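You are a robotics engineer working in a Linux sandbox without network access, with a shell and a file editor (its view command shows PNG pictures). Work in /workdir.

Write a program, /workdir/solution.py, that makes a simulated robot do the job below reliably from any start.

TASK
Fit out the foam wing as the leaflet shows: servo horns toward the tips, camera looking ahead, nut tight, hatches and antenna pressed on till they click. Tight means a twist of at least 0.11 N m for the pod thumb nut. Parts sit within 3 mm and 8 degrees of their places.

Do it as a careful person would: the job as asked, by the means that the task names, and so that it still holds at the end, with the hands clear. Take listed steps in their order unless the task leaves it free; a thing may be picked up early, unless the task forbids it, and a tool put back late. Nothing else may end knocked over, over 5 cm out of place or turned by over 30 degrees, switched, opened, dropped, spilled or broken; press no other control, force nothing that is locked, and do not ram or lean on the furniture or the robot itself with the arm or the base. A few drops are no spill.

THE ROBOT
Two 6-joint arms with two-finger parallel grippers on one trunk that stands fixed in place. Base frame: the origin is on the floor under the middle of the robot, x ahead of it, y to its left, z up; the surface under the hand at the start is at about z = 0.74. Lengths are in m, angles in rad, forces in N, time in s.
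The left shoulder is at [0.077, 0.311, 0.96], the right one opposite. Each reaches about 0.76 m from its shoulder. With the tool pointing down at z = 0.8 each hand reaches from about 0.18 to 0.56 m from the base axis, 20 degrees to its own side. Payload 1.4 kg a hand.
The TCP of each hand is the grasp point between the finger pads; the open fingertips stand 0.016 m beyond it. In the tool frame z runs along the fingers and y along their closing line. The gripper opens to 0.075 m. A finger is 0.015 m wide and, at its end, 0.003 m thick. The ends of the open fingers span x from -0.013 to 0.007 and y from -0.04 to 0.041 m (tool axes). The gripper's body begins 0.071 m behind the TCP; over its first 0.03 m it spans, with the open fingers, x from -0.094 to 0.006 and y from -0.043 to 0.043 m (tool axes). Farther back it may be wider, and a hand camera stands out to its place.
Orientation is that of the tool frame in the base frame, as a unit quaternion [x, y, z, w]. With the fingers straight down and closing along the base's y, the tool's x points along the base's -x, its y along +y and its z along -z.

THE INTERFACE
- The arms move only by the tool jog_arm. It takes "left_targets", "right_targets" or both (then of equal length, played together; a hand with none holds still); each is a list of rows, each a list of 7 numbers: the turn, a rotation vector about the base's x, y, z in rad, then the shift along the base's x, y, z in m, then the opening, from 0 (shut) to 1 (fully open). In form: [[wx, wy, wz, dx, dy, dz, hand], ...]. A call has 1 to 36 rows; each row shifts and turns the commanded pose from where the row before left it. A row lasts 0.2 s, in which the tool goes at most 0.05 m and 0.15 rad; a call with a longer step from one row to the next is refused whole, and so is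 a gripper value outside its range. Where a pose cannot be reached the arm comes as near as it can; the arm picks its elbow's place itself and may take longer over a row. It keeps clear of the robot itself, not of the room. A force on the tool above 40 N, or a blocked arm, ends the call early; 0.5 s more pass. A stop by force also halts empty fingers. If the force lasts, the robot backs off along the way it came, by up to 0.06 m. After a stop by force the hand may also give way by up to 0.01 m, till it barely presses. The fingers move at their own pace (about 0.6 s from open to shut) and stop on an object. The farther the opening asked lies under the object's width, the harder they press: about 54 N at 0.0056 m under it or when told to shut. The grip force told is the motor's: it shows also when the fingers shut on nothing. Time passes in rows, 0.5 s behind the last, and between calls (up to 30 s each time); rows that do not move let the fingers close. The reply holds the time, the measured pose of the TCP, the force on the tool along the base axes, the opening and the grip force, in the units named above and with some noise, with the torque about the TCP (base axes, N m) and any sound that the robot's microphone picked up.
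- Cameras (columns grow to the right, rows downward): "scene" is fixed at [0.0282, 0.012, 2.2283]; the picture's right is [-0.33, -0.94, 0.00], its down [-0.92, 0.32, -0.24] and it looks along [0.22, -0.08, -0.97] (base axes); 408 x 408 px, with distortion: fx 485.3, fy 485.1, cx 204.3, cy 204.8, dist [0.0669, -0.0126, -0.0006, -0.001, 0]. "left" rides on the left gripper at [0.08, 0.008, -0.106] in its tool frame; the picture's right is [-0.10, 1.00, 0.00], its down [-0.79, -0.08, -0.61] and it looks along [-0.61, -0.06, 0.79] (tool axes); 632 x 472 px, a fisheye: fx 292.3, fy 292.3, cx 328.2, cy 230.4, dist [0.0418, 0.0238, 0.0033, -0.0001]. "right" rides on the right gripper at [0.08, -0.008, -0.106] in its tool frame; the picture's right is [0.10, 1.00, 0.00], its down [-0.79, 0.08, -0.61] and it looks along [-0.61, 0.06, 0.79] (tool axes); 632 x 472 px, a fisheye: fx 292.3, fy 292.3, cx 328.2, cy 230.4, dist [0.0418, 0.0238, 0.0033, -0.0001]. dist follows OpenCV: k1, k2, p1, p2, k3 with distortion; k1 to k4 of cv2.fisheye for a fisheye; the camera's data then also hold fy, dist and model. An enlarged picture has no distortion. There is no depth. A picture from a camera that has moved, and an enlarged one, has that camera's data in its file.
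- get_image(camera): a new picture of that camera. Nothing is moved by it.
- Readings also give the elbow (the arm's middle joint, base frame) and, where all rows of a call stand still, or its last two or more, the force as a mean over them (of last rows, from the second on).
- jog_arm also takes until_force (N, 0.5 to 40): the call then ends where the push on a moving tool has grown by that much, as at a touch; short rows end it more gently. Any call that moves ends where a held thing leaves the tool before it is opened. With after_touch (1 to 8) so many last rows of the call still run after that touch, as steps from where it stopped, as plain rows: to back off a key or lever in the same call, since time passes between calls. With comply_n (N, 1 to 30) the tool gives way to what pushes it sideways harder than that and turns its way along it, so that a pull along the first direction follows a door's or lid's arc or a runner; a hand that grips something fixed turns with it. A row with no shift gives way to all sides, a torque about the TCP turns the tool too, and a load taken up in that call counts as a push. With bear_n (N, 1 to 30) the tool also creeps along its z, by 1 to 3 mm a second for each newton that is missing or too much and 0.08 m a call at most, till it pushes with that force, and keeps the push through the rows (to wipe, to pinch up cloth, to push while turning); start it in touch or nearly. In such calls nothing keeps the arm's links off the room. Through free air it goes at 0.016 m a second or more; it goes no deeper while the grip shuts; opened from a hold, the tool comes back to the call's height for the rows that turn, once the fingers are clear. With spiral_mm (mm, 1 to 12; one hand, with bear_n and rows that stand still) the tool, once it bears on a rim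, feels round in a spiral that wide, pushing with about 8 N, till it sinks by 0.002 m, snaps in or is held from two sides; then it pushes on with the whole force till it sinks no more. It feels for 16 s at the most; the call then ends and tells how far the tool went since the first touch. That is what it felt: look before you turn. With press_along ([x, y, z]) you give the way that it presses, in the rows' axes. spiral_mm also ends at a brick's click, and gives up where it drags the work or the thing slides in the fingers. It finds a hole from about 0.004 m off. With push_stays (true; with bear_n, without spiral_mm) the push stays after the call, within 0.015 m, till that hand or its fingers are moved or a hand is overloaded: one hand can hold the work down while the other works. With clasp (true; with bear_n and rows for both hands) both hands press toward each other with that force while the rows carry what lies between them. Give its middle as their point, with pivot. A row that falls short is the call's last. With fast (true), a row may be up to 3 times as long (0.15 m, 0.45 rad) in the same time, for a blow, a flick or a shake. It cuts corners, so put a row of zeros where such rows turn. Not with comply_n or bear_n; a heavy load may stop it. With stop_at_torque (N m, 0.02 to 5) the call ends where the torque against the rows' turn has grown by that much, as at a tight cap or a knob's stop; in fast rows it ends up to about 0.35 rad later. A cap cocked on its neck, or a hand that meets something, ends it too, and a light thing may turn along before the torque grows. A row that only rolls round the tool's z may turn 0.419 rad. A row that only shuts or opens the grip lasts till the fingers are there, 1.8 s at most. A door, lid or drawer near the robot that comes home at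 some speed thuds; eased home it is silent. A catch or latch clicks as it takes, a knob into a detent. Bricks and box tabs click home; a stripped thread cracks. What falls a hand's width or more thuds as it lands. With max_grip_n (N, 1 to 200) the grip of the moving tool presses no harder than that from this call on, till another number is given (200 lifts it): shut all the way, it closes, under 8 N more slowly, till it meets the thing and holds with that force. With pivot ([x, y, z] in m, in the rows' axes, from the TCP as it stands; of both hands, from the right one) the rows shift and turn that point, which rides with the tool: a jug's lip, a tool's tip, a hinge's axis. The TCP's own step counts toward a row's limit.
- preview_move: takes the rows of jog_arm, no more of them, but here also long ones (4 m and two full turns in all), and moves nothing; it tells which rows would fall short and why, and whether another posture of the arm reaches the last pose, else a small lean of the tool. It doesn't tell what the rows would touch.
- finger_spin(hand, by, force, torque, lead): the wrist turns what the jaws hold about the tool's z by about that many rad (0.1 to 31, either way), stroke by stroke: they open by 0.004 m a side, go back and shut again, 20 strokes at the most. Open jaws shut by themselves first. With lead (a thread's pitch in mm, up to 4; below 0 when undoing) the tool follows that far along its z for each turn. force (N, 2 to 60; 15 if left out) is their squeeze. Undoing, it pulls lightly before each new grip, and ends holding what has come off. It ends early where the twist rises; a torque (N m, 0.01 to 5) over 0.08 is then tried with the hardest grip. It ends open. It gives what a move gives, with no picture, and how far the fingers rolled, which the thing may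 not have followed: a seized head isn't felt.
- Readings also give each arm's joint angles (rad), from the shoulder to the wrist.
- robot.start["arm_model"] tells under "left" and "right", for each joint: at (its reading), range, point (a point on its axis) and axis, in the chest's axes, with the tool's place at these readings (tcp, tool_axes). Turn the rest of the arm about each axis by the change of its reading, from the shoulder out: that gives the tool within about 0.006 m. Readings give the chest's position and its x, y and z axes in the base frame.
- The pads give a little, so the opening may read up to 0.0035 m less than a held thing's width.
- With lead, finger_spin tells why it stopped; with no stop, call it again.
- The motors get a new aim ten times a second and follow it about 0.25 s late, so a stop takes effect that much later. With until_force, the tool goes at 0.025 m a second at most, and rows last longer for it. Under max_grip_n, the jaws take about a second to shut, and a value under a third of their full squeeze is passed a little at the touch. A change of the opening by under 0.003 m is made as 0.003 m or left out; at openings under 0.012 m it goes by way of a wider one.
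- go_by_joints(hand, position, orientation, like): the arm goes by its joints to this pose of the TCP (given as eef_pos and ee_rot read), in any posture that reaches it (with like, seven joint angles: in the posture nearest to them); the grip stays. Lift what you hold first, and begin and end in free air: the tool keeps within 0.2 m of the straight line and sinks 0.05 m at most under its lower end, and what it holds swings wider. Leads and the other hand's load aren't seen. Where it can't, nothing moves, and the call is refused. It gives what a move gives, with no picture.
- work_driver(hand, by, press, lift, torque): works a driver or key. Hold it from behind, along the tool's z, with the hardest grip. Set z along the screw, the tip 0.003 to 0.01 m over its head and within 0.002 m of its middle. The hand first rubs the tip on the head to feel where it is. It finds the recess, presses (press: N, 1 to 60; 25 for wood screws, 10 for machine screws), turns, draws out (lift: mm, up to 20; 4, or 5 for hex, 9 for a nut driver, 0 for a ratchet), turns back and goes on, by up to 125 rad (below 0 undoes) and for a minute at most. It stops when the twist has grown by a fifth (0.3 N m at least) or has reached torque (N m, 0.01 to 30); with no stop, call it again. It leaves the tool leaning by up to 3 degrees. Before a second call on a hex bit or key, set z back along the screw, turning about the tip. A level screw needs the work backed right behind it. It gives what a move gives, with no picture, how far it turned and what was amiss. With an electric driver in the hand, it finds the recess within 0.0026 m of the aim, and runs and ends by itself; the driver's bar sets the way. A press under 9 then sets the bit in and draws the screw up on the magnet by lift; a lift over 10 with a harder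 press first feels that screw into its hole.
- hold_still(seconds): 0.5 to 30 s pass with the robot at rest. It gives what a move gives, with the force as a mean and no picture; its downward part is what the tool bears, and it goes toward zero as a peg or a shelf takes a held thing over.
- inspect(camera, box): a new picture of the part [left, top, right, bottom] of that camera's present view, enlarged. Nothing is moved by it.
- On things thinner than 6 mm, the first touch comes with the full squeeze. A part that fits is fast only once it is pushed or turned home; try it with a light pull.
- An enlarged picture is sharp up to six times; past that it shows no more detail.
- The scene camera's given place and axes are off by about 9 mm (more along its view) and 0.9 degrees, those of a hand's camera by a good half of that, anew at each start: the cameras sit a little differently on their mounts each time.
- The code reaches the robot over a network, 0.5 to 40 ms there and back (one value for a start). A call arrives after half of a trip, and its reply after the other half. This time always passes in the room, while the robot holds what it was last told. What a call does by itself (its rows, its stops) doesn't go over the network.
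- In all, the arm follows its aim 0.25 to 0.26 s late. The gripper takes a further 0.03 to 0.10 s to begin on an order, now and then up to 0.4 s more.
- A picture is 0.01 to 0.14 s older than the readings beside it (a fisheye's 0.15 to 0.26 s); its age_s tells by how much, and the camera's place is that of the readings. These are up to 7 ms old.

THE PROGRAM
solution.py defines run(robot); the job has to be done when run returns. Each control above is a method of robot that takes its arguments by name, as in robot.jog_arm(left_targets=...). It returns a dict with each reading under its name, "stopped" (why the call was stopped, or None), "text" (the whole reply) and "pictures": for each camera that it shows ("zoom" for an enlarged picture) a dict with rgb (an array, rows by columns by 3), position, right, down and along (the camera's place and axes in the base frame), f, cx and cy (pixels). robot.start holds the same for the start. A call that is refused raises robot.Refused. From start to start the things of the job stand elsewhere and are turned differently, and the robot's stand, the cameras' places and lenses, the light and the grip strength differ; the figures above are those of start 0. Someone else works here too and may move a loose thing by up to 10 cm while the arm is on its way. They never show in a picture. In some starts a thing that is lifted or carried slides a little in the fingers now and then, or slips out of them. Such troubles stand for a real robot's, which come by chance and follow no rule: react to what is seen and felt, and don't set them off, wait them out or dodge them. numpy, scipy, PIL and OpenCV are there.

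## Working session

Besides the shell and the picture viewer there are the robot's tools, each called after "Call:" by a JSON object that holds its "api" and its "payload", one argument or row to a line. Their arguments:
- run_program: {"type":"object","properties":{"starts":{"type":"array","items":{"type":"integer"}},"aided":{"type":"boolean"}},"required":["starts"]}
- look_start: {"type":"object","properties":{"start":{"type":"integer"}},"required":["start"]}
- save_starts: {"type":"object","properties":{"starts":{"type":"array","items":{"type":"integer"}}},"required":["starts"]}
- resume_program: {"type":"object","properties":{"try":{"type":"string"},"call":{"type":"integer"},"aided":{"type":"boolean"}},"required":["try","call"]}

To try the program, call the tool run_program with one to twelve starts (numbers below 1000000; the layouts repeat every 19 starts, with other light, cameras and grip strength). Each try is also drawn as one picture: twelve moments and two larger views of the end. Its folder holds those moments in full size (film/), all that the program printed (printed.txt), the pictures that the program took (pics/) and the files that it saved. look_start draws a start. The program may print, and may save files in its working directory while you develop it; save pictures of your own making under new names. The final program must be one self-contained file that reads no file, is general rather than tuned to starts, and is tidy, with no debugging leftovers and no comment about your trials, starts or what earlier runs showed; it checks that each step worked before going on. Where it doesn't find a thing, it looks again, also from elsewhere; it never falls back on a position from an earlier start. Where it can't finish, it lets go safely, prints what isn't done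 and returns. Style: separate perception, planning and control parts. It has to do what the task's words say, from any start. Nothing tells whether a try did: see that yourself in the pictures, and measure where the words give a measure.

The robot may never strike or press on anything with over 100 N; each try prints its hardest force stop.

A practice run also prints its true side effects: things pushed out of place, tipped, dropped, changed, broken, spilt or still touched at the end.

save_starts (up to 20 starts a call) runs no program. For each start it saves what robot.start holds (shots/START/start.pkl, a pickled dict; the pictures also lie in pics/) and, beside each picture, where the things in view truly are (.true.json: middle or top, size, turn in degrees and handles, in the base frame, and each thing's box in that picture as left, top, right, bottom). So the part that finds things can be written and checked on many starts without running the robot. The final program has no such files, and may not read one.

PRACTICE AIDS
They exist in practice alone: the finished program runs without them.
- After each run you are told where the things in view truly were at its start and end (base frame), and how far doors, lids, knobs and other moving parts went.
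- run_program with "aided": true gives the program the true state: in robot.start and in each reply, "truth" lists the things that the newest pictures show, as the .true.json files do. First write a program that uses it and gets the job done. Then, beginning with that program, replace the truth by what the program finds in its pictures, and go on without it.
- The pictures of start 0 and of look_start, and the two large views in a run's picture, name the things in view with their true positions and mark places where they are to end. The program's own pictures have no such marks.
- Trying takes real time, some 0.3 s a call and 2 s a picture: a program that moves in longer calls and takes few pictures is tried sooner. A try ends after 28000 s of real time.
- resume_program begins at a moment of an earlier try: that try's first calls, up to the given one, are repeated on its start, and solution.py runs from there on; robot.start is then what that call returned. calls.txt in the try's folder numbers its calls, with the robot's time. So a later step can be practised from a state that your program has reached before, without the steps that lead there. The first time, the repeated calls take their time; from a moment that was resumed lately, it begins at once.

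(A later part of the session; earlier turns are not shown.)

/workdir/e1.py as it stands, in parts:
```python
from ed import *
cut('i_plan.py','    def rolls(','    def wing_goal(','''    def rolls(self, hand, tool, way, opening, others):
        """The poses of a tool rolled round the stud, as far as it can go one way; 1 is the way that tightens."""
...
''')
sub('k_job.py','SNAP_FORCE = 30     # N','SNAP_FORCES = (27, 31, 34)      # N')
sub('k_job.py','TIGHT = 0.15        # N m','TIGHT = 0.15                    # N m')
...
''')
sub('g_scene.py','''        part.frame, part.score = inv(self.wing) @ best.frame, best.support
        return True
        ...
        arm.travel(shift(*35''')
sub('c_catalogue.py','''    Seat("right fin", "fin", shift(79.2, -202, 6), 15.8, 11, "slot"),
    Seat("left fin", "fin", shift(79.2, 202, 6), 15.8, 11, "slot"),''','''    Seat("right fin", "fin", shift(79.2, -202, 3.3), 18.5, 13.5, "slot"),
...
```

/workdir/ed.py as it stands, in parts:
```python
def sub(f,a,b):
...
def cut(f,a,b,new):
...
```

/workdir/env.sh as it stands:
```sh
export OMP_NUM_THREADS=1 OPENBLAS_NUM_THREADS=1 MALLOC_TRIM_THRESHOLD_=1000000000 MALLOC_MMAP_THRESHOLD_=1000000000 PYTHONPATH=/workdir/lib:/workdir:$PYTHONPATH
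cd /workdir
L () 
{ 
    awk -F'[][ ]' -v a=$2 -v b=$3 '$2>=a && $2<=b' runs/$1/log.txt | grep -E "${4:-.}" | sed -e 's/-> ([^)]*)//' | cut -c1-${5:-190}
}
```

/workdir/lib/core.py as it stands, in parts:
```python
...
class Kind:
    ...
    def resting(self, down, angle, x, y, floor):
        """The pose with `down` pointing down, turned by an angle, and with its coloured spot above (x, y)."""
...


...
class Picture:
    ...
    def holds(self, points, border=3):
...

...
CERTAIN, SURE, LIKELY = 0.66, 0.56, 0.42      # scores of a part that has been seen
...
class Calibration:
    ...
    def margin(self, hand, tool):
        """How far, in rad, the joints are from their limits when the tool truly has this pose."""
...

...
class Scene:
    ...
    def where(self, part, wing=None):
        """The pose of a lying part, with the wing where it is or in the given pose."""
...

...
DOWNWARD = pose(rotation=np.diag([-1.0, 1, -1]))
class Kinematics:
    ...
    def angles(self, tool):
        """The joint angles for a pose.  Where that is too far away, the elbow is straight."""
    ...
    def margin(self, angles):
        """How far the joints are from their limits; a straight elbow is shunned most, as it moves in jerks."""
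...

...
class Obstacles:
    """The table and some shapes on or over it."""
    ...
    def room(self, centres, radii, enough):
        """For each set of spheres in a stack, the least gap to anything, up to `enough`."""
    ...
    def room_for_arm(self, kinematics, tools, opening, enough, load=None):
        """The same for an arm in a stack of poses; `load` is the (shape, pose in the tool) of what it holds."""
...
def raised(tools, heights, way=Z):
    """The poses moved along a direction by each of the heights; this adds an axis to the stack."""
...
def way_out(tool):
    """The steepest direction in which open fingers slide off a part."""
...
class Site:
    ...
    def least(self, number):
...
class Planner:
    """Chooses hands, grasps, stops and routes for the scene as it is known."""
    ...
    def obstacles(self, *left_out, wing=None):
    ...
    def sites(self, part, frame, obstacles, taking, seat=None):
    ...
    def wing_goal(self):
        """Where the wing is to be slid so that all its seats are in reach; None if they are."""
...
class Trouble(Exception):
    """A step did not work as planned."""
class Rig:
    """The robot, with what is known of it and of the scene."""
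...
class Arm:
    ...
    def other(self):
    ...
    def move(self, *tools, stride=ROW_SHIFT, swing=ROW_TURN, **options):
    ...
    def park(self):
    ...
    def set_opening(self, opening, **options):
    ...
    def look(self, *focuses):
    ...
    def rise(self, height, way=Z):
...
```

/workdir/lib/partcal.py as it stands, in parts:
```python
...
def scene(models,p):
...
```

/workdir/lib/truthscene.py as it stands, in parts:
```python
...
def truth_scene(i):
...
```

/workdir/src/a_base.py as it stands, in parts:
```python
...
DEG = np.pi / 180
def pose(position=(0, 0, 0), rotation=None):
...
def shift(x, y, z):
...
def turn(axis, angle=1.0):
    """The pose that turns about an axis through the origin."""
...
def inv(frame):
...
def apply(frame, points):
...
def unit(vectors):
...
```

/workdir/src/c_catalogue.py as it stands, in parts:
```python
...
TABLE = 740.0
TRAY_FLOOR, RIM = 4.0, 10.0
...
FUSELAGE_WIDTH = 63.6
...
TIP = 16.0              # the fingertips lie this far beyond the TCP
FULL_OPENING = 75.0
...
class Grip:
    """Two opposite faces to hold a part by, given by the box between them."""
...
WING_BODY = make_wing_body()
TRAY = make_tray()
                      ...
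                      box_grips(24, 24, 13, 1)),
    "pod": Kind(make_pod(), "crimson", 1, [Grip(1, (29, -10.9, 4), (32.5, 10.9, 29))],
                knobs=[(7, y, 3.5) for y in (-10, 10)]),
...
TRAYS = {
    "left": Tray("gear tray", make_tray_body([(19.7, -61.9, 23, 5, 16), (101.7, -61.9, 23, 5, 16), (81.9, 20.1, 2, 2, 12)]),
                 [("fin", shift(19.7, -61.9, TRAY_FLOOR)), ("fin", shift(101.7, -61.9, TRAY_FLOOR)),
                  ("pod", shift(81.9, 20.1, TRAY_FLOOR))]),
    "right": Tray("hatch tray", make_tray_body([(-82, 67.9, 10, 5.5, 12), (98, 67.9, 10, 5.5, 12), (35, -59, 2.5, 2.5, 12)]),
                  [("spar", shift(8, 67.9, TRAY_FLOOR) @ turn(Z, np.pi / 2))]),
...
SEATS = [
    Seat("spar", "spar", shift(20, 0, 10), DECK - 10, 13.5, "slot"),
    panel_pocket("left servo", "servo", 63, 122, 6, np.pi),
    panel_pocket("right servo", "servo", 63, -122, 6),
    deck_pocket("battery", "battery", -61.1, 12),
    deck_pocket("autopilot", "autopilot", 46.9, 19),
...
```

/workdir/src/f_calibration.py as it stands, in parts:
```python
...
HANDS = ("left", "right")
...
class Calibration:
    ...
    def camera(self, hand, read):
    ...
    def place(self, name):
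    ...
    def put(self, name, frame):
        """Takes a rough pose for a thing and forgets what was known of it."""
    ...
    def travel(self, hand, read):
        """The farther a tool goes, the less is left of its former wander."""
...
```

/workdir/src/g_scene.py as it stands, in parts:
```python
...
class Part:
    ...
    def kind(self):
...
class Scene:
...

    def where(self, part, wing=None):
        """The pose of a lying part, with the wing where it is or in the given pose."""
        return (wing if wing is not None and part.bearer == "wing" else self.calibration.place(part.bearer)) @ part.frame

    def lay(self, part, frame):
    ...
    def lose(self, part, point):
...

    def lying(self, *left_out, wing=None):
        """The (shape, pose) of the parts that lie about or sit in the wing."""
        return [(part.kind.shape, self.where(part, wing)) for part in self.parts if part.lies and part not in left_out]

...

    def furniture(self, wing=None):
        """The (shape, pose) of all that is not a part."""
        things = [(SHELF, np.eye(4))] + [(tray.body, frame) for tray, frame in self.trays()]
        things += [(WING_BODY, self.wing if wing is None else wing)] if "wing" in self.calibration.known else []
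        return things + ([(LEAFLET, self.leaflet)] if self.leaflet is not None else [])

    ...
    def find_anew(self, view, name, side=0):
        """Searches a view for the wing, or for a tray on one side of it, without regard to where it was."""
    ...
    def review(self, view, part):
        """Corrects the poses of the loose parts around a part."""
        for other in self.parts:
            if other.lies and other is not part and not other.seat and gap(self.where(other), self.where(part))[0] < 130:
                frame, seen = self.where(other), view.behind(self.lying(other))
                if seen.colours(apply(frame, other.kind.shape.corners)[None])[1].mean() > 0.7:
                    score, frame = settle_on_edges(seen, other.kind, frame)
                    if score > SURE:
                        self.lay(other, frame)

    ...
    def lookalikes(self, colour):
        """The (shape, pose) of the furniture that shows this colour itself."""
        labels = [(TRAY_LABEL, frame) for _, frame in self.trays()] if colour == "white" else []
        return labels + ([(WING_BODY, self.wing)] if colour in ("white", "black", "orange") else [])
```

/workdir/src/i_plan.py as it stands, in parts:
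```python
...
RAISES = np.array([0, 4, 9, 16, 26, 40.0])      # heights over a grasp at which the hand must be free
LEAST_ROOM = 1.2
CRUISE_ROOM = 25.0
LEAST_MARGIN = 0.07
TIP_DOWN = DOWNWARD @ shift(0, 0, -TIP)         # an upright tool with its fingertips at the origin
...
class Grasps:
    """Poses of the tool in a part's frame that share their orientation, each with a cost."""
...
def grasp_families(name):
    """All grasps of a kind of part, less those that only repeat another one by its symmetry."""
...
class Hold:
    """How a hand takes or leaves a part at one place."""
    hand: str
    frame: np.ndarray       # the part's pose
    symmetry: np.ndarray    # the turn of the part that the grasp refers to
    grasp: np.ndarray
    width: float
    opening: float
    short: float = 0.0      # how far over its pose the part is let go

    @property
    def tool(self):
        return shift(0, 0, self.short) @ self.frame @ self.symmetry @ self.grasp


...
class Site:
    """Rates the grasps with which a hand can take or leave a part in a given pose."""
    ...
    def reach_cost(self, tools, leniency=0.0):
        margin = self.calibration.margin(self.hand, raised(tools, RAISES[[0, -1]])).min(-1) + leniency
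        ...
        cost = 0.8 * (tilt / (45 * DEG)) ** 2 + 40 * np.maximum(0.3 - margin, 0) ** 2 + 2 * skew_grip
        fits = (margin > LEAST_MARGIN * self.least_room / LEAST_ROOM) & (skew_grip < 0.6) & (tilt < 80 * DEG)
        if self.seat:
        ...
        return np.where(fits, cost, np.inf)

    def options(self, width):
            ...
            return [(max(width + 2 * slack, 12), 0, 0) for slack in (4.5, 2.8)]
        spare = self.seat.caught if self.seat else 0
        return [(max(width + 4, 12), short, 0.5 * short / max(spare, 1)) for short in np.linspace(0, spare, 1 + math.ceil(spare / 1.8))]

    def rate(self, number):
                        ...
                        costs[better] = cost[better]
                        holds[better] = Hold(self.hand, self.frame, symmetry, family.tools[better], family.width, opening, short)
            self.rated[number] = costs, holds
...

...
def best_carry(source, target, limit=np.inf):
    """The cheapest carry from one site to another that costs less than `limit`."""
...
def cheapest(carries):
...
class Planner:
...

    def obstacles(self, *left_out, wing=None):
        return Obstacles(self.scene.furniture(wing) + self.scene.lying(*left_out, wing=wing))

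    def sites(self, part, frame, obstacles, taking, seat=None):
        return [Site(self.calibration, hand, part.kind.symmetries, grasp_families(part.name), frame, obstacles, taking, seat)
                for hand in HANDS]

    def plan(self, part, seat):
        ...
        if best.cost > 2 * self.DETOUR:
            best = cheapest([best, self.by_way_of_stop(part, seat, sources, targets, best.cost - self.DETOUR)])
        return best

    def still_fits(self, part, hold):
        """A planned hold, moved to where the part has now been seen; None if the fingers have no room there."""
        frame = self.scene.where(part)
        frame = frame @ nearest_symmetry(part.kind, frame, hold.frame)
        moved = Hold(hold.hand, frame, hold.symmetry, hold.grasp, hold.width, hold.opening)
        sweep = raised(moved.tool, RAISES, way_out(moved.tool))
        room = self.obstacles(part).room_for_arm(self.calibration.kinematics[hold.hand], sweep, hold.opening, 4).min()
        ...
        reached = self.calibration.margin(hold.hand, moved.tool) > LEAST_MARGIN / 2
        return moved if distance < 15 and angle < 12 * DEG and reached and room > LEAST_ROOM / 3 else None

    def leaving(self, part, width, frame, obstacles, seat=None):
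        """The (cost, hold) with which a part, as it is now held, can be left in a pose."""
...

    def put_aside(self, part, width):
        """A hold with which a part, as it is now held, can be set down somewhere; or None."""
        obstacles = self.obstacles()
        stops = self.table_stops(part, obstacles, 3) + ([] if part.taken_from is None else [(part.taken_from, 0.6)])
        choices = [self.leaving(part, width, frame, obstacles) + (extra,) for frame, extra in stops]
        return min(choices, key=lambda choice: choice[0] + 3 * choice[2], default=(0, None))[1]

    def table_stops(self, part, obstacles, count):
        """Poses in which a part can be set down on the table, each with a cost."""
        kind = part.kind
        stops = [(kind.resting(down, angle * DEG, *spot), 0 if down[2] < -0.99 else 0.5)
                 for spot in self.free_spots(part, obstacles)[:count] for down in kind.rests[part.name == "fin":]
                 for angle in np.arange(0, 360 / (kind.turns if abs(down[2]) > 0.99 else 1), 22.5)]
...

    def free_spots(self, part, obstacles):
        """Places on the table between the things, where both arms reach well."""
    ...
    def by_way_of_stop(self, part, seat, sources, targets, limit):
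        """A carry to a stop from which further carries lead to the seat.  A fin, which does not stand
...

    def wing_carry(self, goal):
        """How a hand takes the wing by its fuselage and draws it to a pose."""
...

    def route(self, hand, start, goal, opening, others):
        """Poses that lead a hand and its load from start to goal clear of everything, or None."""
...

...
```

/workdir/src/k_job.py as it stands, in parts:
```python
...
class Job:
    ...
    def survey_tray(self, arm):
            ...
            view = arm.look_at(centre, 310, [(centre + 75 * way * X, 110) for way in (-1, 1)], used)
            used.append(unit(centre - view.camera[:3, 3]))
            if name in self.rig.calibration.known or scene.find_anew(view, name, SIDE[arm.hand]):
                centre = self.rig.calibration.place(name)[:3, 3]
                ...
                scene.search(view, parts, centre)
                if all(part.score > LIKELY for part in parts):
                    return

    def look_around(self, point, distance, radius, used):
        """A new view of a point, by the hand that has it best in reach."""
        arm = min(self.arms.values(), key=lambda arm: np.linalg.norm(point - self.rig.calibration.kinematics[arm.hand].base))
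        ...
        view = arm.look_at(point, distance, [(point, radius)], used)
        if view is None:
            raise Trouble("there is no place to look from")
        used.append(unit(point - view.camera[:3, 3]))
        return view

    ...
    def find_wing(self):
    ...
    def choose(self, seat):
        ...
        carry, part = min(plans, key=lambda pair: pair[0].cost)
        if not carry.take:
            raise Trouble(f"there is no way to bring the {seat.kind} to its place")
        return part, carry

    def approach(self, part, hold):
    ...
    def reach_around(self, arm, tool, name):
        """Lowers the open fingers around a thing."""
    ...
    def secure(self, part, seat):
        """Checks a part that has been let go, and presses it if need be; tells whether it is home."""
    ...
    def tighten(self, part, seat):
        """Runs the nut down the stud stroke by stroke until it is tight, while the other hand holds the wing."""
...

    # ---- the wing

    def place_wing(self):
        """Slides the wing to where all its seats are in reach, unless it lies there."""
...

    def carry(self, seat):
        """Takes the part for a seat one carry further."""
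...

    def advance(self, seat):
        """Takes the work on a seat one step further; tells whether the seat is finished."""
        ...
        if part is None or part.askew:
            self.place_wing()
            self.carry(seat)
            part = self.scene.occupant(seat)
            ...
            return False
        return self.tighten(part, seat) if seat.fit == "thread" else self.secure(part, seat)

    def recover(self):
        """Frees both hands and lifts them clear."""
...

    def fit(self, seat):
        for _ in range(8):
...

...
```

```bash
cd /workdir; source env.sh; cat > t13.py <<'E'
from truthscene import *
i=int(sys.argv[1]); name=sys.argv[2]; S=truth_scene(i); P=Planner(S); g=P.wing_goal()
if g is not None: S.calibration.put("wing",g)
for seat in SEATS:
    if seat.kind==name: break
    p=next(p for p in S.parts if p.name==seat.kind and not p.seat); p.bearer,p.frame,p.seat='wing',seat.frame,seat
part=min([p for p in S.parts if p.name==name],key=lambda p:S.where(p)[0,3]); f=S.where(part); print(f.round(2)); O=P.obstacles(part)
for site in P.sites(part,f,O,True):
    K=S.calibration.kinematics[site.hand]; rows=[]
    for n,fam in enumerate(site.families):
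        for sym in site.symmetries:
            T=f@sym@fam.tools
            if T[0,2,2]>-0.2 or abs(T[0,2,1])>0.6: continue
            m=S.calibration.margin(site.hand,raised(T,RAISES[[0,-1]])).min(-1); room=O.room_for_arm(K,raised(T,RAISES,way_out(T[0])),max(fam.width+5.6,12),4).min(-1)
            j=np.argmax(np.minimum(room,1.3)+m*3); rows.append((min(room[j]-1.2,0)/30+min(m[j]-0.07,0),n,T[j,:3,2].round(2),T[j,:3,0].round(2),m[j].round(2),room[j].round(1),K.angles(T[j]).round(2),site.least(n).round(1)))
    rows.sort(key=lambda r:-r[0])
    for r in rows[:4]: print(site.hand,*r[1:])
E
python3 t13.py 4 "motor driver"; python3 t13.py 11 receiver; python3 t13.py 3 pod; python3 t13.py 12 antenna; python3 -c "
from truthscene import *
print(truth_scene(0).calibration.kinematics['left'].limits)"
```

```text
[[ -0.    -0.02  -1.   221.5 ]
 [  0.    -1.     0.02 227.87]
 [ -1.     0.     0.   747.5 ]
 [  0.     0.     0.     1.  ]]
left 44 [-0.5   0.01 -0.87] [-0.87  0.02  0.5 ] 0.58 1.9 [-0.26  0.72  2.12  0.82  1.69 -0.21] 0.8
left 48 [-0.  0. -1.] [-0.02 -1.    0.  ] 0.25 4.0 [-0.24  0.05  2.81  0.28  1.57 -1.8 ] 0.5
left 49 [-0.   -0.26 -0.97] [-0.02 -0.97  0.26] 0.24 4.0 [ 0.17  0.17  2.82  0.2   1.83 -1.37] 0.6
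left 50 [-0.01 -0.5  -0.87] [-0.02 -0.87  0.5 ] 0.33 4.0 [ 0.41  0.42  2.72  0.24  2.04 -1.09] 0.7
right 57 [ 0.01  0.71 -0.71] [-0.01 -0.71 -0.71] 0.72 2.7 [ 1.22  0.83  1.76 -0.21  1.34 -0.24] 1.2
right 58 [ 0.01  0.5  -0.87] [-0.02 -0.87 -0.5 ] 0.5 3.0 [ 1.25  0.93  1.39  0.31  1.42 -0.26] 0.7
right 59 [ 0.    0.26 -0.97] [-0.02 -0.97 -0.26] 0.13 3.5 [ 1.28  1.22  0.76  0.9   1.5  -0.27] 2.2
right 44 [-0.5   0.01 -0.87] [-0.87  0.02  0.5 ] -0.11 1.9 [1.08 1.59 0.24 1.57 1.11 1.04] inf
[[  1.   0.   0. 187.]
 [  0.   1.   0. 362.]
 [  0.   0.   1. 744.]
 [  0.   0.   0.   1.]]
left 21 [-0.   -0.71 -0.71] [-0.   -0.71  0.71] 0.55 -3.0 [ 1.06  0.84  2.16  0.86  1.92 -0.37] inf
left 39 [-0.71  0.   -0.71] [-0.71  0.    0.71] 0.39 -5.2 [0.21 0.9  1.97 1.04 1.42 0.15] inf
left 38 [-0.5   0.   -0.87] [-0.87  0.    0.5 ] 0.6 -10.2 [0.23 0.64 2.22 0.79 1.45 0.2 ] inf
left 20 [-0.   -0.5  -0.87] [-0.   -0.87  0.5 ] 0.69 -16.1 [ 1.01  0.57  2.37  0.66  1.84 -0.5 ] inf
right 39 [-0.71  0.   -0.71] [-0.71  0.    0.71] -0.17 -5.2 [1.16 1.63 0.24 1.66 0.87 1.01] inf
right 34 [-0.5   0.   -0.87] [ 0.87 -0.   -0.5 ] -0.11 -7.6 [ 1.3   1.5   0.24  1.55  1.07 -1.88] inf
right 38 [-0.5   0.   -0.87] [-0.87  0.    0.5 ] -0.11 -10.2 [1.2  1.57 0.24 1.54 1.09 1.15] inf
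right 33 [-0.71  0.   -0.71] [ 0.71 -0.   -0.71] -0.2 -13.0 [ 1.24  1.53  0.24  1.68  0.84 -2.02] inf
[[  0.95  -0.31   0.   724.46]
 [  0.31   0.95   0.   172.65]
 [  0.     0.     1.   740.  ]
 [  0.     0.     0.     1.  ]]
left 9 [ 0.25  0.08 -0.97] [-0.92 -0.3  -0.26] -0.11 4.0 [-0.17  1.49  0.24  1.18  1.45 -0.47] inf
left 10 [ 0.  0. -1.] [-0.95 -0.31 -0.  ] -0.11 4.0 [-0.14  1.5   0.24  1.4   1.57 -0.46] inf
left 8 [ 0.48  0.15 -0.87] [-0.82 -0.27 -0.5 ] -0.11 0.9 [-0.2   1.51  0.24  0.93  1.32 -0.46] inf
left 11 [-0.25 -0.08 -0.97] [-0.92 -0.3   0.26] -0.12 4.0 [-0.12  1.53  0.24  1.61  1.68 -0.42] inf
right 9 [ 0.25  0.08 -0.97] [-0.92 -0.3  -0.26] -0.11 4.0 [0.61 1.5  0.24 1.15 1.65 0.29] inf
right 10 [ 0.  0. -1.] [-0.95 -0.31 -0.  ] -0.11 4.0 [0.59 1.51 0.24 1.39 1.57 0.28] inf
right 8 [ 0.48  0.15 -0.87] [-0.82 -0.27 -0.5 ] -0.11 0.9 [0.63 1.52 0.24 0.88 1.72 0.27] inf
right 11 [-0.25 -0.08 -0.97] [-0.92 -0.3   0.26] -0.12 4.0 [0.58 1.54 0.24 1.62 1.5  0.26] inf
[[   0.06   -0.31   -0.95  611.51]
 [   0.19   -0.93    0.32 -506.65]
 [  -0.98   -0.2     0.    749.15]
 [   0.      0.      0.      1.  ]]
left 25 [ 0.06  0.19 -0.98] [0.31 0.93 0.2 ] -0.11 2.4 [-1.05  1.54  0.24  1.49  1.42  0.84] inf
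left 25 [-0.02 -0.06 -1.  ] [ 0.32  0.95 -0.06] -0.11 2.6 [-1.01  1.52  0.24  1.34  1.62  0.88] inf
left 25 [-0.1  -0.3  -0.95] [ 0.3   0.9  -0.32] -0.11 1.4 [-0.97  1.52  0.24  1.18  1.83  0.9 ] inf
left 25 [-0.18 -0.53 -0.83] [ 0.26  0.79 -0.55] -0.11 1.7 [-0.93  1.53  0.24  1.01  2.04  0.88] inf
right 15 [ 0.66 -0.27 -0.71] [-0.68  0.18 -0.71] 0.7 -1.1 [-0.35  0.85  1.72 -0.22  1.6  -0.06] inf
right 16 [ 0.46 -0.21 -0.86] [-0.83  0.24 -0.5 ] 0.47 -1.2 [-0.34  0.97  1.32  0.32  1.62 -0.05] inf
right 16 [ 0.39 -0.42 -0.82] [-0.87  0.12 -0.47] 0.47 -1.3 [-0.25  0.99  1.32  0.3   1.89 -0.1 ] inf
right 15 [ 0.71 -0.09 -0.69] [-0.63  0.36 -0.69] 0.68 -1.4 [-0.44  0.88  1.69 -0.21  1.35  0.06] inf
[[-2.4   2.4 ]
 [-1.54  2.06]
 [ 0.44  3.05]
 [-1.54  1.54]
 [ 0.03  3.11]
 [-2.06  2.06]]
```

```bash
cd /workdir; cat src/f_calibration.py; cat lib/devrun.py; cat dev_sol.sh; head -30 src/a_base.py
```

```text
# ======================================================================================
# Perception: where the hands, the wing and the trays truly are
# ======================================================================================

HANDS = ("left", "right")
SIDE = {"left": 1, "right": -1}
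WANDER = spread(1.0, 0.2)       # the part of a tool's error that no joint offset explains


class Calibration:
    """A Kalman filter over each arm's joint offsets, the lean of its camera and the wander of its
    tool, and over the places of the things that lie flat on the table."""

    def __init__(self, kinematics, mounts, things):
        self.kinematics, self.mounts = kinematics, mounts      # a mount is the camera's pose in the tool's frame
        self.slot = {hand: 15 * number for number, hand in enumerate(HANDS)}
        self.slot.update({name: 30 + 3 * number for number, name in enumerate(things)})
        self.state = np.zeros(30 + 3 * len(things))
        arm = np.r_[(np.array([1.0, 1.3, 1.6, 2.2, 1.6, 2.7, 0.25, 0.25, 0.25]) * DEG) ** 2, np.diag(WANDER)]
        self.covariance = np.diag(np.r_[arm, arm, np.zeros(3 * len(things))])
        self.known, self.last_read = set(), {}

    def tool(self, hand, read):
        """The true pose of a tool that is read at `read`; this may be a stack of poses."""
        offsets, _, wander = np.split(self.state[self.slot[hand]:][:15], (6, 9))
        kinematics = self.kinematics[hand]
        angles = kinematics.angles(read)
        result = kinematics.tool(angles + offsets) @ np.linalg.inv(kinematics.tool(angles)) @ read
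        result[..., :3, :3] = turn(wander[3:])[:3, :3] @ result[..., :3, :3]
        result[..., :3, 3] += wander[:3]
        return result

    def reading(self, hand, tool):
        """The reading at which a tool truly has this pose."""
        read = tool
        for _ in range(5):
            read = read @ np.linalg.inv(self.tool(hand, read)) @ tool
        return read

    def margin(self, hand, tool):
        """How far, in rad, the joints are from their limits when the tool truly has this pose."""
        angles = self.kinematics[hand].angles(tool)
        return np.minimum(*(self.kinematics[hand].margin(angles - share * self.state[self.slot[hand]:][:6]) for share in (0, 1)))

    def mount(self, hand):
        return shift(0, 0, TIP) @ turn(self.state[self.slot[hand] + 6:][:3]) @ shift(0, 0, -TIP) @ self.mounts[hand]

    def camera(self, hand, read):
        return self.tool(hand, read) @ self.mount(hand)

    def place(self, name):
        x, y, angle = self.state[self.slot[name]:][:3]
        return shift(x, y, TABLE) @ turn(Z, angle)

    def put(self, name, frame):
        """Takes a rough pose for a thing and forgets what was known of it."""
        span = slice(self.slot[name], self.slot[name] + 3)
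        self.state[span] = (*frame[:2, 3], heading(frame))
        self.covariance[span], self.covariance[:, span] = 0, 0
        self.loosen(name, 30, 8)
        self.known.add(name)

    def loosen(self, name, millimetres, degrees):
        span = slice(self.slot[name], self.slot[name] + 3)
        self.covariance[span, span] += np.diag([millimetres, millimetres, degrees * DEG]) ** 2

    def shake(self, hand):
        """A tool that presses on something bends away by more than its motors read."""
        span = slice(self.slot[hand] + 9, self.slot[hand] + 15)
        self.covariance[span, span] += 4 * WANDER

    def travel(self, hand, read):
        """The farther a tool goes, the less is left of its former wander."""
        distance, angle = gap(self.last_read.get(hand, read), read)
        self.last_read[hand], kept = read, 0.9 * math.exp(-distance / 150 - angle)
        span = slice(self.slot[hand] + 9, self.slot[hand] + 15)
        self.state[span] *= kept
        self.covariance[span] *= kept
        self.covariance[:, span] *= kept
        self.covariance[span, span] += (1 - kept ** 2) * WANDER

    def sensitivity(self, hand, read, frame, name=None):
        """How the state moves the pose in which a thing at `frame` is seen, in that thing's axes."""
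        rows = np.zeros((6, len(self.state)))
        rows[:, self.slot[hand]:self.slot[hand] + 15] = -adjoint(inv(frame)) @ np.hstack([
            self.kinematics[hand].screws(read), adjoint(read @ shift(0, 0, TIP))[:, 3:], adjoint(shift(*read[:3, 3]))])
        if name:
            rows[:, self.slot[name]:self.slot[name] + 3] = adjoint(inv(pose(rotation=frame[:3, :3])))[:, (0, 1, 5)]
        return rows

    def doubt(self, hand, read, frame, name=None):
        rows = self.sensitivity(hand, read, frame, name)
        return rows @ self.covariance @ rows.T

    def learn(self, hand, read, name, seen, information):
        """Takes in that a thing was seen at the pose `seen` in the camera's frame."""
        noise = np.linalg.inv(information + np.linalg.inv(spread(100, 30))) + spread(0.05, 0.02)
        miss = as_step(inv(self.place(name)) @ self.camera(hand, read) @ seen)
        for millimetres, degrees in ((5, 1.5), (15, 5), (60, 20)):
            if miss @ np.linalg.solve(self.doubt(hand, read, self.place(name), name) + noise, miss) > 22:
                self.loosen(name, millimetres, degrees)
                self.shake(hand)
        before = self.state.copy()
        for _ in range(3):
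            rows = self.sensitivity(hand, read, self.place(name), name)
            miss = as_step(inv(self.place(name)) @ self.camera(hand, read) @ seen)
            gain = self.covariance @ rows.T @ np.linalg.inv(rows @ self.covariance @ rows.T + noise)
            self.state = before + gain @ (miss + rows @ (self.state - before))
        self.covariance -= gain @ rows @ self.covariance
        self.covariance = (self.covariance + self.covariance.T) / 2


def fit_mount(pictures, nominal, opening):
    """The camera's true pose in the tool's frame, from where the fingers show in its pictures."""
    covariance = adjoint(nominal) @ spread((3, 3.5, 7), 0.3) @ adjoint(nominal).T
    tries = [fit_shape(pictures, fingers(opening), shift(*offset) @ inv(nominal), covariance, (5, 3, 1.5, 1), prior=inv(nominal))
             for offset in [(0, 0, 0), (0, 0, 9), (0, 0, -9), (5, 0, 0), (-5, 0, 0), (0, 6, 0), (0, -6, 0)]]
    best = max(tries, key=lambda fit: fit.support)
    return inv(best.frame), best.support


def foam_balance(view, wing):
    """Gains for red, green and blue that make the wing's foam a neutral, light grey."""
    x, y = np.meshgrid(np.linspace(0.15, 0.65, 12), np.linspace(-150, 150, 40))
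    x = leading_edge(np.abs(y)) * (1 - x) + trailing_edge(np.abs(y)) * x
    colours, shown = view.colours(apply(wing, np.stack([x, y, wing_top(x, y)], -1)))
    foam = np.median(colours[shown], 0)
    return foam.mean() / foam * (165 / foam.mean()) ** 0.7


"""development wrapper: logging, annotated pictures, checkpoints"""
import core, os, traceback, glob, resource
from cal import *
from core import Rig, Arm, Job
T0=time.time(); ST=dict(calls=0,t=0,n=0,rig=None,verbose=True)
def log(*a):
    with open('log.txt','a') as f: print(f"[{ST['calls']} {ST['t']:.0f}s]",*a,file=f)
def guarded(fn):
    def run(robot):
        try: fn(robot)
        except Exception: log(traceback.format_exc()); print('CRASH',traceback.format_exc()[-300:])
    return run
def f6(s): return '('+' '.join(f'{x:.1f}' for x in s[:3])+' | '+' '.join(f'{x/DEG:.1f}' for x in s[3:])+')'
def f3(s): return '('+' '.join(f'{x:.1f}' for x in s)+')'
def wrap_method(cls,name):
    def deco(fn):
        orig=getattr(cls,name); setattr(cls,name,lambda self,*a,**k:fn(orig,self,*a,**k))
    return deco
@wrap_method(Rig,'call')
def _(orig,rig,control,**k):
    if time.time()-T0>ST.get('cap',3600): raise SystemError('time cap')
    ST['calls']+=1; r=orig(rig,control,**k)
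    if 't' in r: ST['t']=r['t']
    if 'truth' in r: ST['truth']=r['truth']
    if control not in('get_image','inspect'):
        h=k.get('hand') or ('left' if 'left_targets' in k else 'right'); a=rig.arms[h]; rows=np.array(k.get(h+'_targets',[[0]*7]))
        extra=[l for l in r['text'].split('\n') if not l.startswith(('left_','right_','t:','chest','truth')) and 'joints allow' not in l]
        log(h[0].upper(),control[:6] if control!='jog_arm' else f'{len(rows)}r',f3(rows[:,3:6].sum(0)*1000),'->',f3(a.tool[:3,3]),'F',f3(a.force),f'w{a.width:.1f}','Tz %.2f'%r[h+'_wrist_torque'][2] if 'stop_at_torque' in k else '',rel(h),{x:y for x,y in k.items() if 'targets' not in x} or '',' '.join(extra)[:400])
    return r
def snapshot(view,scene,tag='',extra=[]):
    items=[(WING,scene.wing)]*('wing' in scene.calibration.known)+[(TRAY,f) for _,f in scene.trays()]+scene.lying()+extra
    items=[(s,inv(view.camera)@f) for s,f in items]; p=scene.load(view.hand); ims=[]
    for pic in view.pictures:
        im=draw(pic,items,1,view.blockers)
        own=[(b[0],b[1]) for b in view.blockers]
        im=draw(pic,own[:1],1,view.blockers[1:],im=im); im=draw(pic,own[1:],1,view.blockers[:1],im=im)
        ims.append(np.pad(im,((0,632-im.shape[0]),(0,632-im.shape[1]),(0,0))) if im.shape[0]<632 else im[:632,:632])
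    os.makedirs('an',exist_ok=True); cv2.imwrite(f"an/{ST['calls']:04d}{tag}.jpg",np.hstack(ims)[...,::-1],[cv2.IMWRITE_JPEG_QUALITY,88])
@wrap_method(Scene,'observe')
def _(orig,scene,hand,shots,opening,others):
    p=scene.load(hand); before=p and p.frame; C=scene.calibration; read=camera_pose(shots[-1])@inv(scene.nominal_mounts[hand]); rel0=inv(scene.wing)@C.tool(hand,read)
    os.makedirs('obs',exist_ok=True); pickle.dump((scene,hand,[{k:v for k,v in s.items() if k!='rgb'}|{'rgb':cv2.imencode('.jpg',s['rgb'][...,::-1],[1,97])[1]} for s in shots],opening,others),open(f"obs/{ST['calls']:04d}.pkl",'wb'))
    v=orig(scene,hand,shots,opening,others); rel1=inv(scene.wing)@C.tool(hand,read); ST['view']=v
    log('look',hand[0].upper(),'wing' if scene.wing_seen else 'NO WING',f6(np.r_[rel1[:3,3]-rel0[:3,3],rotvec(rel1@inv(rel0))]),*(['load %.2f'%p.score,f6(as_step(p.frame@inv(before))),rel(hand),true_rel(p.name,ST['seat'].frame[:3,3]) if rel(hand) else ''] if p else []))
    snapshot(v,scene); return v
@wrap_method(Scene,'locate')
def _(orig,scene,view,part,*a,**k):
    b=scene.where(part); t=time.time(); ok=orig(scene,view,part,*a,**k); log('locate %.1fs'%(time.time()-t),part.name,ok,'%.2f'%part.score,f6(as_step(inv(b)@scene.where(part))),'up %.2f'%scene.where(part)[2,2],'oriented',part.oriented)
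    snapshot(view,scene); return ok
_lc=core.lettering_contrast
def lc(view,kind,frame):
    c=_lc(view,kind,frame)
    if c is not None: log('lettering',kind.colour,'up %.1f'%frame[2,2],'%.3f'%c)
    return c
core.lettering_contrast=lc
@wrap_method(Scene,'check_seat')
def _(orig,scene,view,part):
    r=orig(scene,view,part); log('SEAT',part.seat.name,r,'out %.1f'%standing_out(part,part.kind.shape.corners).max(),'%.2f'%part.score,f6(misfit(part.kind,part.seat,part.frame)),true_rel(part.name,part.seat.frame[:3,3])); snapshot(view,scene); return r
@wrap_method(Scene,'watch_load')
def _(orig,scene,view,part,tool):
    b=part.frame; r=orig(scene,view,part,tool); log('watch',r,f6(as_step(inv(PADS)@part.frame@inv(b)@PADS))); snapshot(view,scene,extra=[(part.kind.shape,tool@part.frame)]); return r
@wrap_method(Scene,'search')
def _(orig,scene,view,parts,*a,**k):
    t=time.time(); orig(scene,view,parts,*a,**k); log('search %.0fs'%(time.time()-t),' '.join(f"{p.name[:5]}:{p.score:.2f}"+('*' if p.bearer and p.frame[2,2]<0.95 else '') for p in parts)); snapshot(view,scene)
def tl(h): return '%s tilt %.0f head %.0f open %.0f short %.1f'%(h.hand,np.arccos(min(-h.tool[2,2],1))/DEG,heading(h.tool@inv(DOWNWARD))/DEG,h.opening,h.short)
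@wrap_method(Planner,'plan')
def _(orig,pl,part,seat,*a,**k):
    t=time.time(); c=orig(pl,part,seat,*a,**k)
    log('plan %.1fs'%(time.time()-t),seat.name,c.seat.name if c.seat else 'table','%.1f'%c.cost,*([tl(c.take),'>',tl(c.leave),'tip',f3(apply(c.take.grasp,(0,0,TIP))),'w',c.take.width] if c.take else [])); return c
Job.note=lambda job,text:log('NOTE',text)
def rel(h):
    job=ST.get('job'); p=job and job.scene.load(h)
    if not p or not ST.get('seat'): return ''
    m=min((job.misfit(job.arms[h],p,s) for s in SEATS if s.kind==p.name),key=lambda m:np.linalg.norm(m[:3]))
    return 'rel '+f6(m) if np.linalg.norm(m[:2])<30 else ''
def checkpoint(job,tag):
    rig=job.rig; robot,rig.robot=rig.robot,None; reply=rig.reply; rig.reply={k:v for k,v in reply.items() if k!='pictures'}
    os.makedirs('cp',exist_ok=True); pickle.dump(job,open(f"cp/{ST['calls']:04d}_{tag.replace(' ','_')}.pkl",'wb')); rig.robot=robot
    log('=====',tag,'real %.0fs cpu %.0fs mem %d'%(time.time()-T0,time.process_time(),resource.getrusage(0).ru_maxrss/1024))
@wrap_method(Job,'fit')
def _(orig,job,seat,*a,**k):
    checkpoint(job,seat.name); ST['seat']=seat; ST['job']=job; return orig(job,seat,*a,**k)
def resume(robot,path):
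    job=pickle.load(open(path,'rb')); job.rig.robot=robot; ST['calls']=int(os.path.basename(path)[:4])
    if 'left_eef_pos' in robot.start: job.rig.reply=robot.start
    for p in job.scene.parts:
        if p.seat: p.seat=seat(p.seat.name)
    job.done=[seat(s.name) for s in job.done]; ST['job']=job
    return job
def seat(name): return next(s for s in SEATS if s.name==name)
def true_rel(kind,near=None):
    T=ST.get('truth')
    if not T: return ''
    w=next((t for t in T if t['name']=='foam wing'),None) or ST.get('wing_truth')
    if not w: return 'no wing'
    ST['wing_truth']=w; W=shift(w['centre'][0]*1000,w['centre'][1]*1000,740)@turn(Z,(w['yaw']+90)*DEG)
    c=[t for t in T if NAMES.get(t['name'])==kind]
    if not c: return 'not in truth'
    t=min(c,key=lambda t:np.linalg.norm(apply(inv(W),np.array(t['centre'])*1000)-(near if near is not None else 0)))
    return 'TRUE %s yaw %.0f tilt %.0f z %s'%(f3(apply(inv(W),np.array(t['centre'])*1000)+(2,0,0)),wrap(t['yaw']-w['yaw'],360),t['tilt'],[round(z*1000-740) for z in t['foot_top_z']])
@wrap_method(Job,'hover')
def _(orig,job,arm,part,seat):
    r=orig(job,arm,part,seat)
    if seat.fit in('thread','click'): checkpoint(job,'over '+seat.name)
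    return r
@wrap_method(Job,'turn_nut')
def _(orig,job,arm,stroke,heights):
    if heights[-1]<1.5: checkpoint(job,'nut %.1f'%heights[-1])
    return orig(job,arm,stroke,heights)
#!/bin/bash
# dev_sol.sh 'python slice/expr of SEATS' cap
cat > /workdir/solution.py <<EOT
import sys,os; sys.path[:0]=['/workdir/lib','/workdir']; os.environ['OMP_NUM_THREADS']=os.environ['OPENBLAS_NUM_THREADS']='1'
from devrun import *
START=int(os.getcwd().split('start')[-1])
@guarded
def run(robot):
    ST['cap']=${2:-3600}; job=Job(Rig(robot)); ST['job']=job; job.survey()
    bad=[s.name for s in $1 if not job.fit(s)]
    checkpoint(job,'end'); job.recover()
    for a in job.arms.values(): a.park()
    print('NOT DONE',bad)
EOT
"""Fits out the foam flying wing in the order of its leaflet.

Lengths are in mm and angles in rad; a pose is a 4 x 4 matrix.  The file has four parts:
geometry and the catalogue of shapes, perception, planning, and control.
"""
import functools
import itertools
import math
import time
from dataclasses import dataclass, field

import cv2
import numpy as np
from scipy.spatial import ConvexHull
from scipy.spatial.transform import Rotation, Slerp

cv2.setNumThreads(1)

# ======================================================================================
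# Geometry
# ======================================================================================

X, Y, Z = np.eye(3)
DEG = np.pi / 180


def pose(position=(0, 0, 0), rotation=None):
    result = np.eye(4)
    result[:3, 3] = position
    if rotation is not None:
```

```bash
cd /workdir; source env.sh; python3 - <<'E'
from ed import *
# --- scene: supposed places
sub('g_scene.py','''    def where(self, part, wing=None):
        """The pose of a lying part, with the wing where it is or in the given pose."""
        return (wing if wing is not None and part.bearer == "wing" else self.calibration.place(part.bearer)) @ part.frame
''','''    def where(self, part):
        return self.calibration.place(part.bearer) @ part.frame
''')
sub('g_scene.py','def lying(self, *left_out, wing=None):','def lying(self, *left_out):')
sub('g_scene.py','self.where(part, wing))','self.where(part))')
sub('g_scene.py','def furniture(self, wing=None):','def furniture(self):')
sub('g_scene.py','(WING_BODY, self.wing if wing is None else wing)','(WING_BODY, self.wing)')
sub('f_calibration.py','''    def loosen(self''','''    @contextlib.contextmanager
    def supposing(self, name, frame):
        """Within this, a thing has another pose."""
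        before = self.state.copy(), self.covariance.copy()
        self.put(name, frame)
        yield
        self.state, self.covariance = before

    def loosen(self''')
sub('a_base.py','import functools\n','import contextlib\nimport functools\n')
# --- planner
sub('i_plan.py','''    def obstacles(self, *left_out, wing=None):
        return Obstacles(self.scene.furniture(wing) + self.scene.lying(*left_out, wing=wing))

    def sites(self, part, frame, obstacles, taking, seat=None):
        return [Site(self.calibration, hand, part.kind.symmetries, grasp_families(part.name), frame, obstacles, taking, seat)
                for hand in HANDS]
''','''    def obstacles(self, *left_out):
        return Obstacles(self.scene.furniture() + self.scene.lying(*left_out))

    def sites(self, part, frame, obstacles, taking, seat=None, least_room=LEAST_ROOM):
        return [Site(self.calibration, hand, part.kind.symmetries, grasp_families(part.name), frame, obstacles, taking, seat, least_room)
                for hand in HANDS]
''')
sub('i_plan.py','''            best = cheapest([best, self.by_way_of_stop(part, seat, sources, targets, best.cost - self.DETOUR)])
        return best
''','''            best = cheapest([best, self.by_way_of_stop(part, seat, sources, targets, best.cost - self.DETOUR)])
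        if not best.take:
            sources = self.sites(part, self.scene.where(part), obstacles, True, least_room=GRAZING)
            best = self.by_way_of_stop(part, seat, sources, targets, np.inf)
        return best
''')
sub('i_plan.py','LEAST_ROOM = 1.2\n','LEAST_ROOM = 1.2\nGRAZING = -1.5          # the room left where fingertips may touch what a part lies on\n')
sub('i_plan.py','''    short: float = 0.0      # how far over its pose the part is let go
''','''    short: float = 0.0      # how far over its pose the part is let go
    least_room: float = LEAST_ROOM
''')
sub('i_plan.py','''                        holds[better] = Hold(self.hand, self.frame, symmetry, family.tools[better], family.width, opening, short)''',
'''                        holds[better] = Hold(self.hand, self.frame, symmetry, family.tools[better], family.width, opening, short,
                                             self.least_room)''')
sub('i_plan.py','''        moved = Hold(hold.hand, frame, hold.symmetry, hold.grasp, hold.width, hold.opening)
''','''        moved = replace(hold, frame=frame)
''')
sub('i_plan.py','room > LEAST_ROOM / 3 else None','room > hold.least_room - 0.8 else None')
sub('a_base.py','dataclass, field','dataclass, field, replace')
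sub('i_plan.py','''(margin > LEAST_MARGIN * self.least_room / LEAST_ROOM)''','''(margin > (LEAST_MARGIN if self.taking or self.least_room > 0 else -0.03))''')
sub('i_plan.py','''        spare = self.seat.caught if self.seat else 0
        return [(max(width + 4, 12), short, 0.5 * short / max(spare, 1)) for short in np.linspace(0, spare, 1 + math.ceil(spare / 1.8))]
''','''        if not self.seat:
            return [(max(width + 4, 12), short, 0.35 * short) for short in (0, 5)]
        caught = self.seat.caught
        return [(max(width + 4, 12), short, 0.5 * short / caught) for short in np.linspace(0, caught, 1 + math.ceil(caught / 1.8))]
''')
cut('i_plan.py','    def put_aside(','    def table_stops(','''    def put_aside(self, part, width):
        """A hold with which a part, as it is now held, can be set down somewhere; or None."""
        obstacles = self.obstacles()
        stops = self.table_stops(part, obstacles, 3) + ([] if part.taken_from is None else [(part.taken_from, 0.6)])
        for spot, angle in itertools.product(self.free_spots(part, obstacles)[:4], range(0, 360, 45)):
            frame = turn(Z, angle * DEG) @ DOWNWARD @ part.frame        # on a corner, to fall over as it will
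            lowest = min(apply(frame, part.kind.shape.corners)[:, 2].min(), -TIP)
            stops.append((shift(*(spot - apply(frame, part.kind.centre))[:2], TABLE - lowest) @ frame, 3))
        choices = [self.leaving(part, width, frame, obstacles) + (extra,) for frame, extra in stops]
        return min(choices, key=lambda choice: choice[0] + 3 * choice[2], default=(0, None))[1]

''')
cut('i_plan.py','    def wing_carry(','    def route(','''    def tray_goal(self, name):
        """Where a tray is to be slid so that its parts are clear of the robot's shelf; None if they are."""
        frame = self.calibration.place(name)
        middles = [apply(part.frame, part.kind.centre) for part in self.scene.parts if part.bearer == name]
        nearest = min((apply(frame, middle)[0] for middle in middles if np.all(np.abs(middle[:2]) < TRAY.high[:2])), default=np.inf)
        return frame @ shift(38, 0, 0) if nearest < 208 else None

    def sliding(self, name, goal):
        """How a hand takes the wing by its fuselage, or a tray by its rim, and slides it to a pose."""
        start = self.calibration.place(name)
        if name == "wing":
            places = [shift(x, 0, 13) for x in ((-93, 88) if goal[0, 3] < start[0, 3] else (88, -93))]
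            costs, width, leans = np.array([0, 2.0]), FUSELAGE_WIDTH, range(-45, 46, 15)
        else:
            places = [shift(x, y, TRAY_FLOOR + 1.4) for x in range(-120, 121, 30) for y in (-91.5, 91.5)]
            costs, width, leans = np.array([abs(place[0, 3] - 60) / 150 for place in places]), 3.0, [0]
        families = [Grasps(np.array(places) @ turn(Y, lean * DEG) @ turn(Z, flip) @ TIP_DOWN, costs, width)
                    for lean in leans for flip in (0, np.pi)]
        before = self.obstacles()
        with self.calibration.supposing(name, goal):
            after = self.obstacles()
        return cheapest(best_carry(*[Site(self.calibration, hand, [np.eye(4)], families, frame, obstacles, True)
                                     for frame, obstacles in ((start, before), (goal, after))]) for hand in HANDS).take

''')
sub('c_catalogue.py','[Grip(1, (29, -10.9, 4), (32.5, 10.9, 29))]','[Grip(1, (29, -10.9, 4), (32.5, 10.9, 29)), Grip(1, (-8, -15, 0), (14, 15, 3.5))]')
# --- job
cut('k_job.py','    # ---- the wing\n','    def carry(','''    # ---- bringing things within reach

    def slide(self, name, goal):
        """Slides the wing or a tray to a pose, if a hand can."""
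        if goal is None or not (hold := self.planner.sliding(name, goal)):
            return
        arm, calibration = self.arms[hold.hand], self.rig.calibration
        arm.other.park()
        arm.opening = FULL_OPENING if name == "wing" else hold.opening + 4
        arm.travel(shift(0, 0, 45) @ hold.tool)
        self.look_over(arm, name)
        self.reach_around(arm, calibration.place(name) @ hold.grasp, name)
        opening = arm.opening
        arm.set_opening(0)
        held = inv(arm.tool) @ calibration.place(name)
        arm.move(goal @ inv(held), stride=10, swing=0.04)
        calibration.put(name, arm.tool @ held)
        arm.set_opening(opening)
        arm.rise(45)
        self.look_over(arm, name)

    def look_over(self, arm, name):
        view = arm.look()
        if name == "wing" and not (self.scene.wing_seen or self.scene.find_anew(view, "wing")):
            self.find_wing()
            raise Trouble("the wing is not where it was thought to be")

    def arrange(self):
        for tray in TRAYS.values():
            self.slide(tray.name, self.planner.tray_goal(tray.name))

    # ---- the order of work

''')
sub('k_job.py','            self.place_wing()\n','            self.slide("wing", self.planner.wing_goal())\n')
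sub('k_job.py','''        if not carry.take:
            raise Trouble''','''        if not carry.take:
            if not part.seat:
                self.scene.lose(part, self.scene.where(part)[:3, 3])
            raise Trouble''')
sub('k_job.py','''                if all(part.score > LIKELY for part in parts):
                    return
''','''                if all(part.score > LIKELY for part in parts):
                    return
        if name not in self.rig.calibration.known:
            raise Trouble(f"the {name} is not to be found")
''')
sub('k_job.py','''            used.append(unit(centre - view.camera[:3, 3]))
            if name in''','''            if view is None:
                raise Trouble(f"there is no place to look at the {name} from")
            used.append(unit(centre - view.camera[:3, 3]))
            if name in''')
cut('k_job.py','    def fit(self, seat):',None,'''    def withdraw(self):
        for arm in self.arms.values():
            arm.park()

    def persist(self, step, tries):
        """Takes a step again and again until it is through; it gives False while there is more to do."""
        for _ in range(tries):
            try:
                self.recover()
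                if step() is not False:
                    return True
            except Trouble as trouble:
                self.note(str(trouble))
        return False

    def fit(self, seat):
        if self.persist(lambda: self.advance(seat), 10):
            self.done.append(seat)
        return seat in self.done

    def note(self, text):
        print(text)


def run(robot):
    job = Job(Rig(robot))
    if job.persist(job.survey, 3):
        job.persist(job.arrange, 1)
        for seat in SEATS:
            if not job.fit(seat):
                break
    job.persist(job.withdraw, 3)
    undone = [seat.name for seat in SEATS if seat not in job.done]
    print("Not fitted: " + ", ".join(undone) if undone else "The wing is fitted out.")
''')
sub('k_job.py','''        return self.tighten(part, seat) if seat.fit == "thread" else self.secure(part, seat)''','''        return bool(self.tighten(part, seat) if seat.fit == "thread" else self.secure(part, seat))''')
E
python3 build.py; sed -i 's/    if g is not None: S.calibration.put("wing",g)/    if g is not None: S.calibration.put("wing",g)\n    for t in TRAYS.values():\n        g=P.tray_goal(t.name)\n        if g is not None: h=P.sliding(t.name,g); out.append(t.name+(" "+h.hand+str(h.grasp[:3,3].round()) if h else " STUCK")); S.calibration.put(t.name,g)/' t7.py
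(python3 t7.py "motor driver" 4; python3 t7.py servo,receiver 11 14) & (python3 t7.py pod 3 0 6; python3 t7.py antenna 12); wait
```

```text
3 9s motor pod[724. 173. 740.]:NONE
0 0s motor pod[484. 245. 744.]:L45/45(2.7)
6 0s motor pod[527. 340. 744.]:L15/15(0.7)
12 8s antenna[ 612. -507.  749.]:R45/45(8.9)>R0/0(0.3)
4 75s motor dri[221. 228. 748.]:NONE
11 8s gear tray left[60. 92. 21.] left serv[229. 308. 744.]:L15/15(1.4) right ser[229. 308. 744.]:L15/15(2.7) radio rec[225. 362. 744.]:L0/0(0.8)
14 4s gear tray left[60. 92. 21.] left serv[244. 153. 744.]:L0/0(2.2) right ser[284. 156. 744.]:R15/15(2.6) radio rec[224. 210. 744.]:L15/15(1.0)
```

```bash
cd /workdir; source env.sh; python3 t13.py 3 pod | sed -n 5,8p; cat > t14.py <<'E'
from truthscene import *
S=truth_scene(4); P=Planner(S); S.calibration.put("wing",P.wing_goal())
for seat in SEATS:
    if seat.kind=='motor driver': break
    p=next(p for p in S.parts if p.name==seat.kind and not p.seat); p.bearer,p.frame,p.seat='wing',seat.frame,seat
part=next(p for p in S.parts if p.name=='motor driver'); K=part.kind; O=P.obstacles(part); print(K.rests); sp=P.free_spots(part,O); print(np.array(sp).round())
for down in K.rests[:2]:
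  for taking in (True,False):
    f=K.resting(down,0,*sp[0]); s=P.sites(part,f,O,taking)[0]
    for n,fam in enumerate(s.families):
        if abs(fam.tools[0][1,1])>0.9 and np.isfinite(s.bound[n]): print(down.round(),taking,n,'appr',fam.tools[0][:3,2].round(2),'x',fam.tools[0][:3,0].round(2),s.least(n).round(1))
E
python3 t14.py | grep -v inf
```

```text
left 9 [ 0.25  0.08 -0.97] [-0.92 -0.3  -0.26] -0.11 4.0 [-0.17  1.49  0.24  1.18  1.45 -0.47] inf
left 10 [ 0.  0. -1.] [-0.95 -0.31 -0.  ] -0.11 4.0 [-0.14  1.5   0.24  1.4   1.57 -0.46] inf
left 8 [ 0.48  0.15 -0.87] [-0.82 -0.27 -0.5 ] -0.11 0.9 [-0.2   1.51  0.24  0.93  1.32 -0.46] inf
left 11 [-0.25 -0.08 -0.97] [-0.92 -0.3   0.26] -0.12 4.0 [-0.12  1.53  0.24  1.61  1.68 -0.42] inf
[array([-0., -0., -1.]), array([ 1., -0.,  0.]), array([-0.,  1., -0.]), array([0., 0., 1.])]
[[ 265   10  740]
 [ 280   70  740]
 [ 280  130  740]
 [ 340  130  740]
 [ 265 -170  740]
 [ 505  -20  740]
 [ 220   55  740]
 [ 520   40  740]]
[-0. -0. -1.] True 37 appr [-0.26  0.   -0.97] x [-0.97  0.    0.26] 0.4
[-0. -0. -1.] False 37 appr [-0.26  0.   -0.97] x [-0.97  0.    0.26] 0.4
[-0. -0. -1.] False 38 appr [-0.5   0.   -0.87] x [-0.87  0.    0.5 ] 2.8
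[ 1. -0.  0.] True 31 appr [ 0.97  0.   -0.26] x [-0.26  0.   -0.97] 0.4
[ 1. -0.  0.] False 31 appr [ 0.97  0.   -0.26] x [-0.26  0.   -0.97] 0.4
[ 1. -0.  0.] False 32 appr [ 0.87  0.   -0.5 ] x [-0.5   0.   -0.87] 2.9
```

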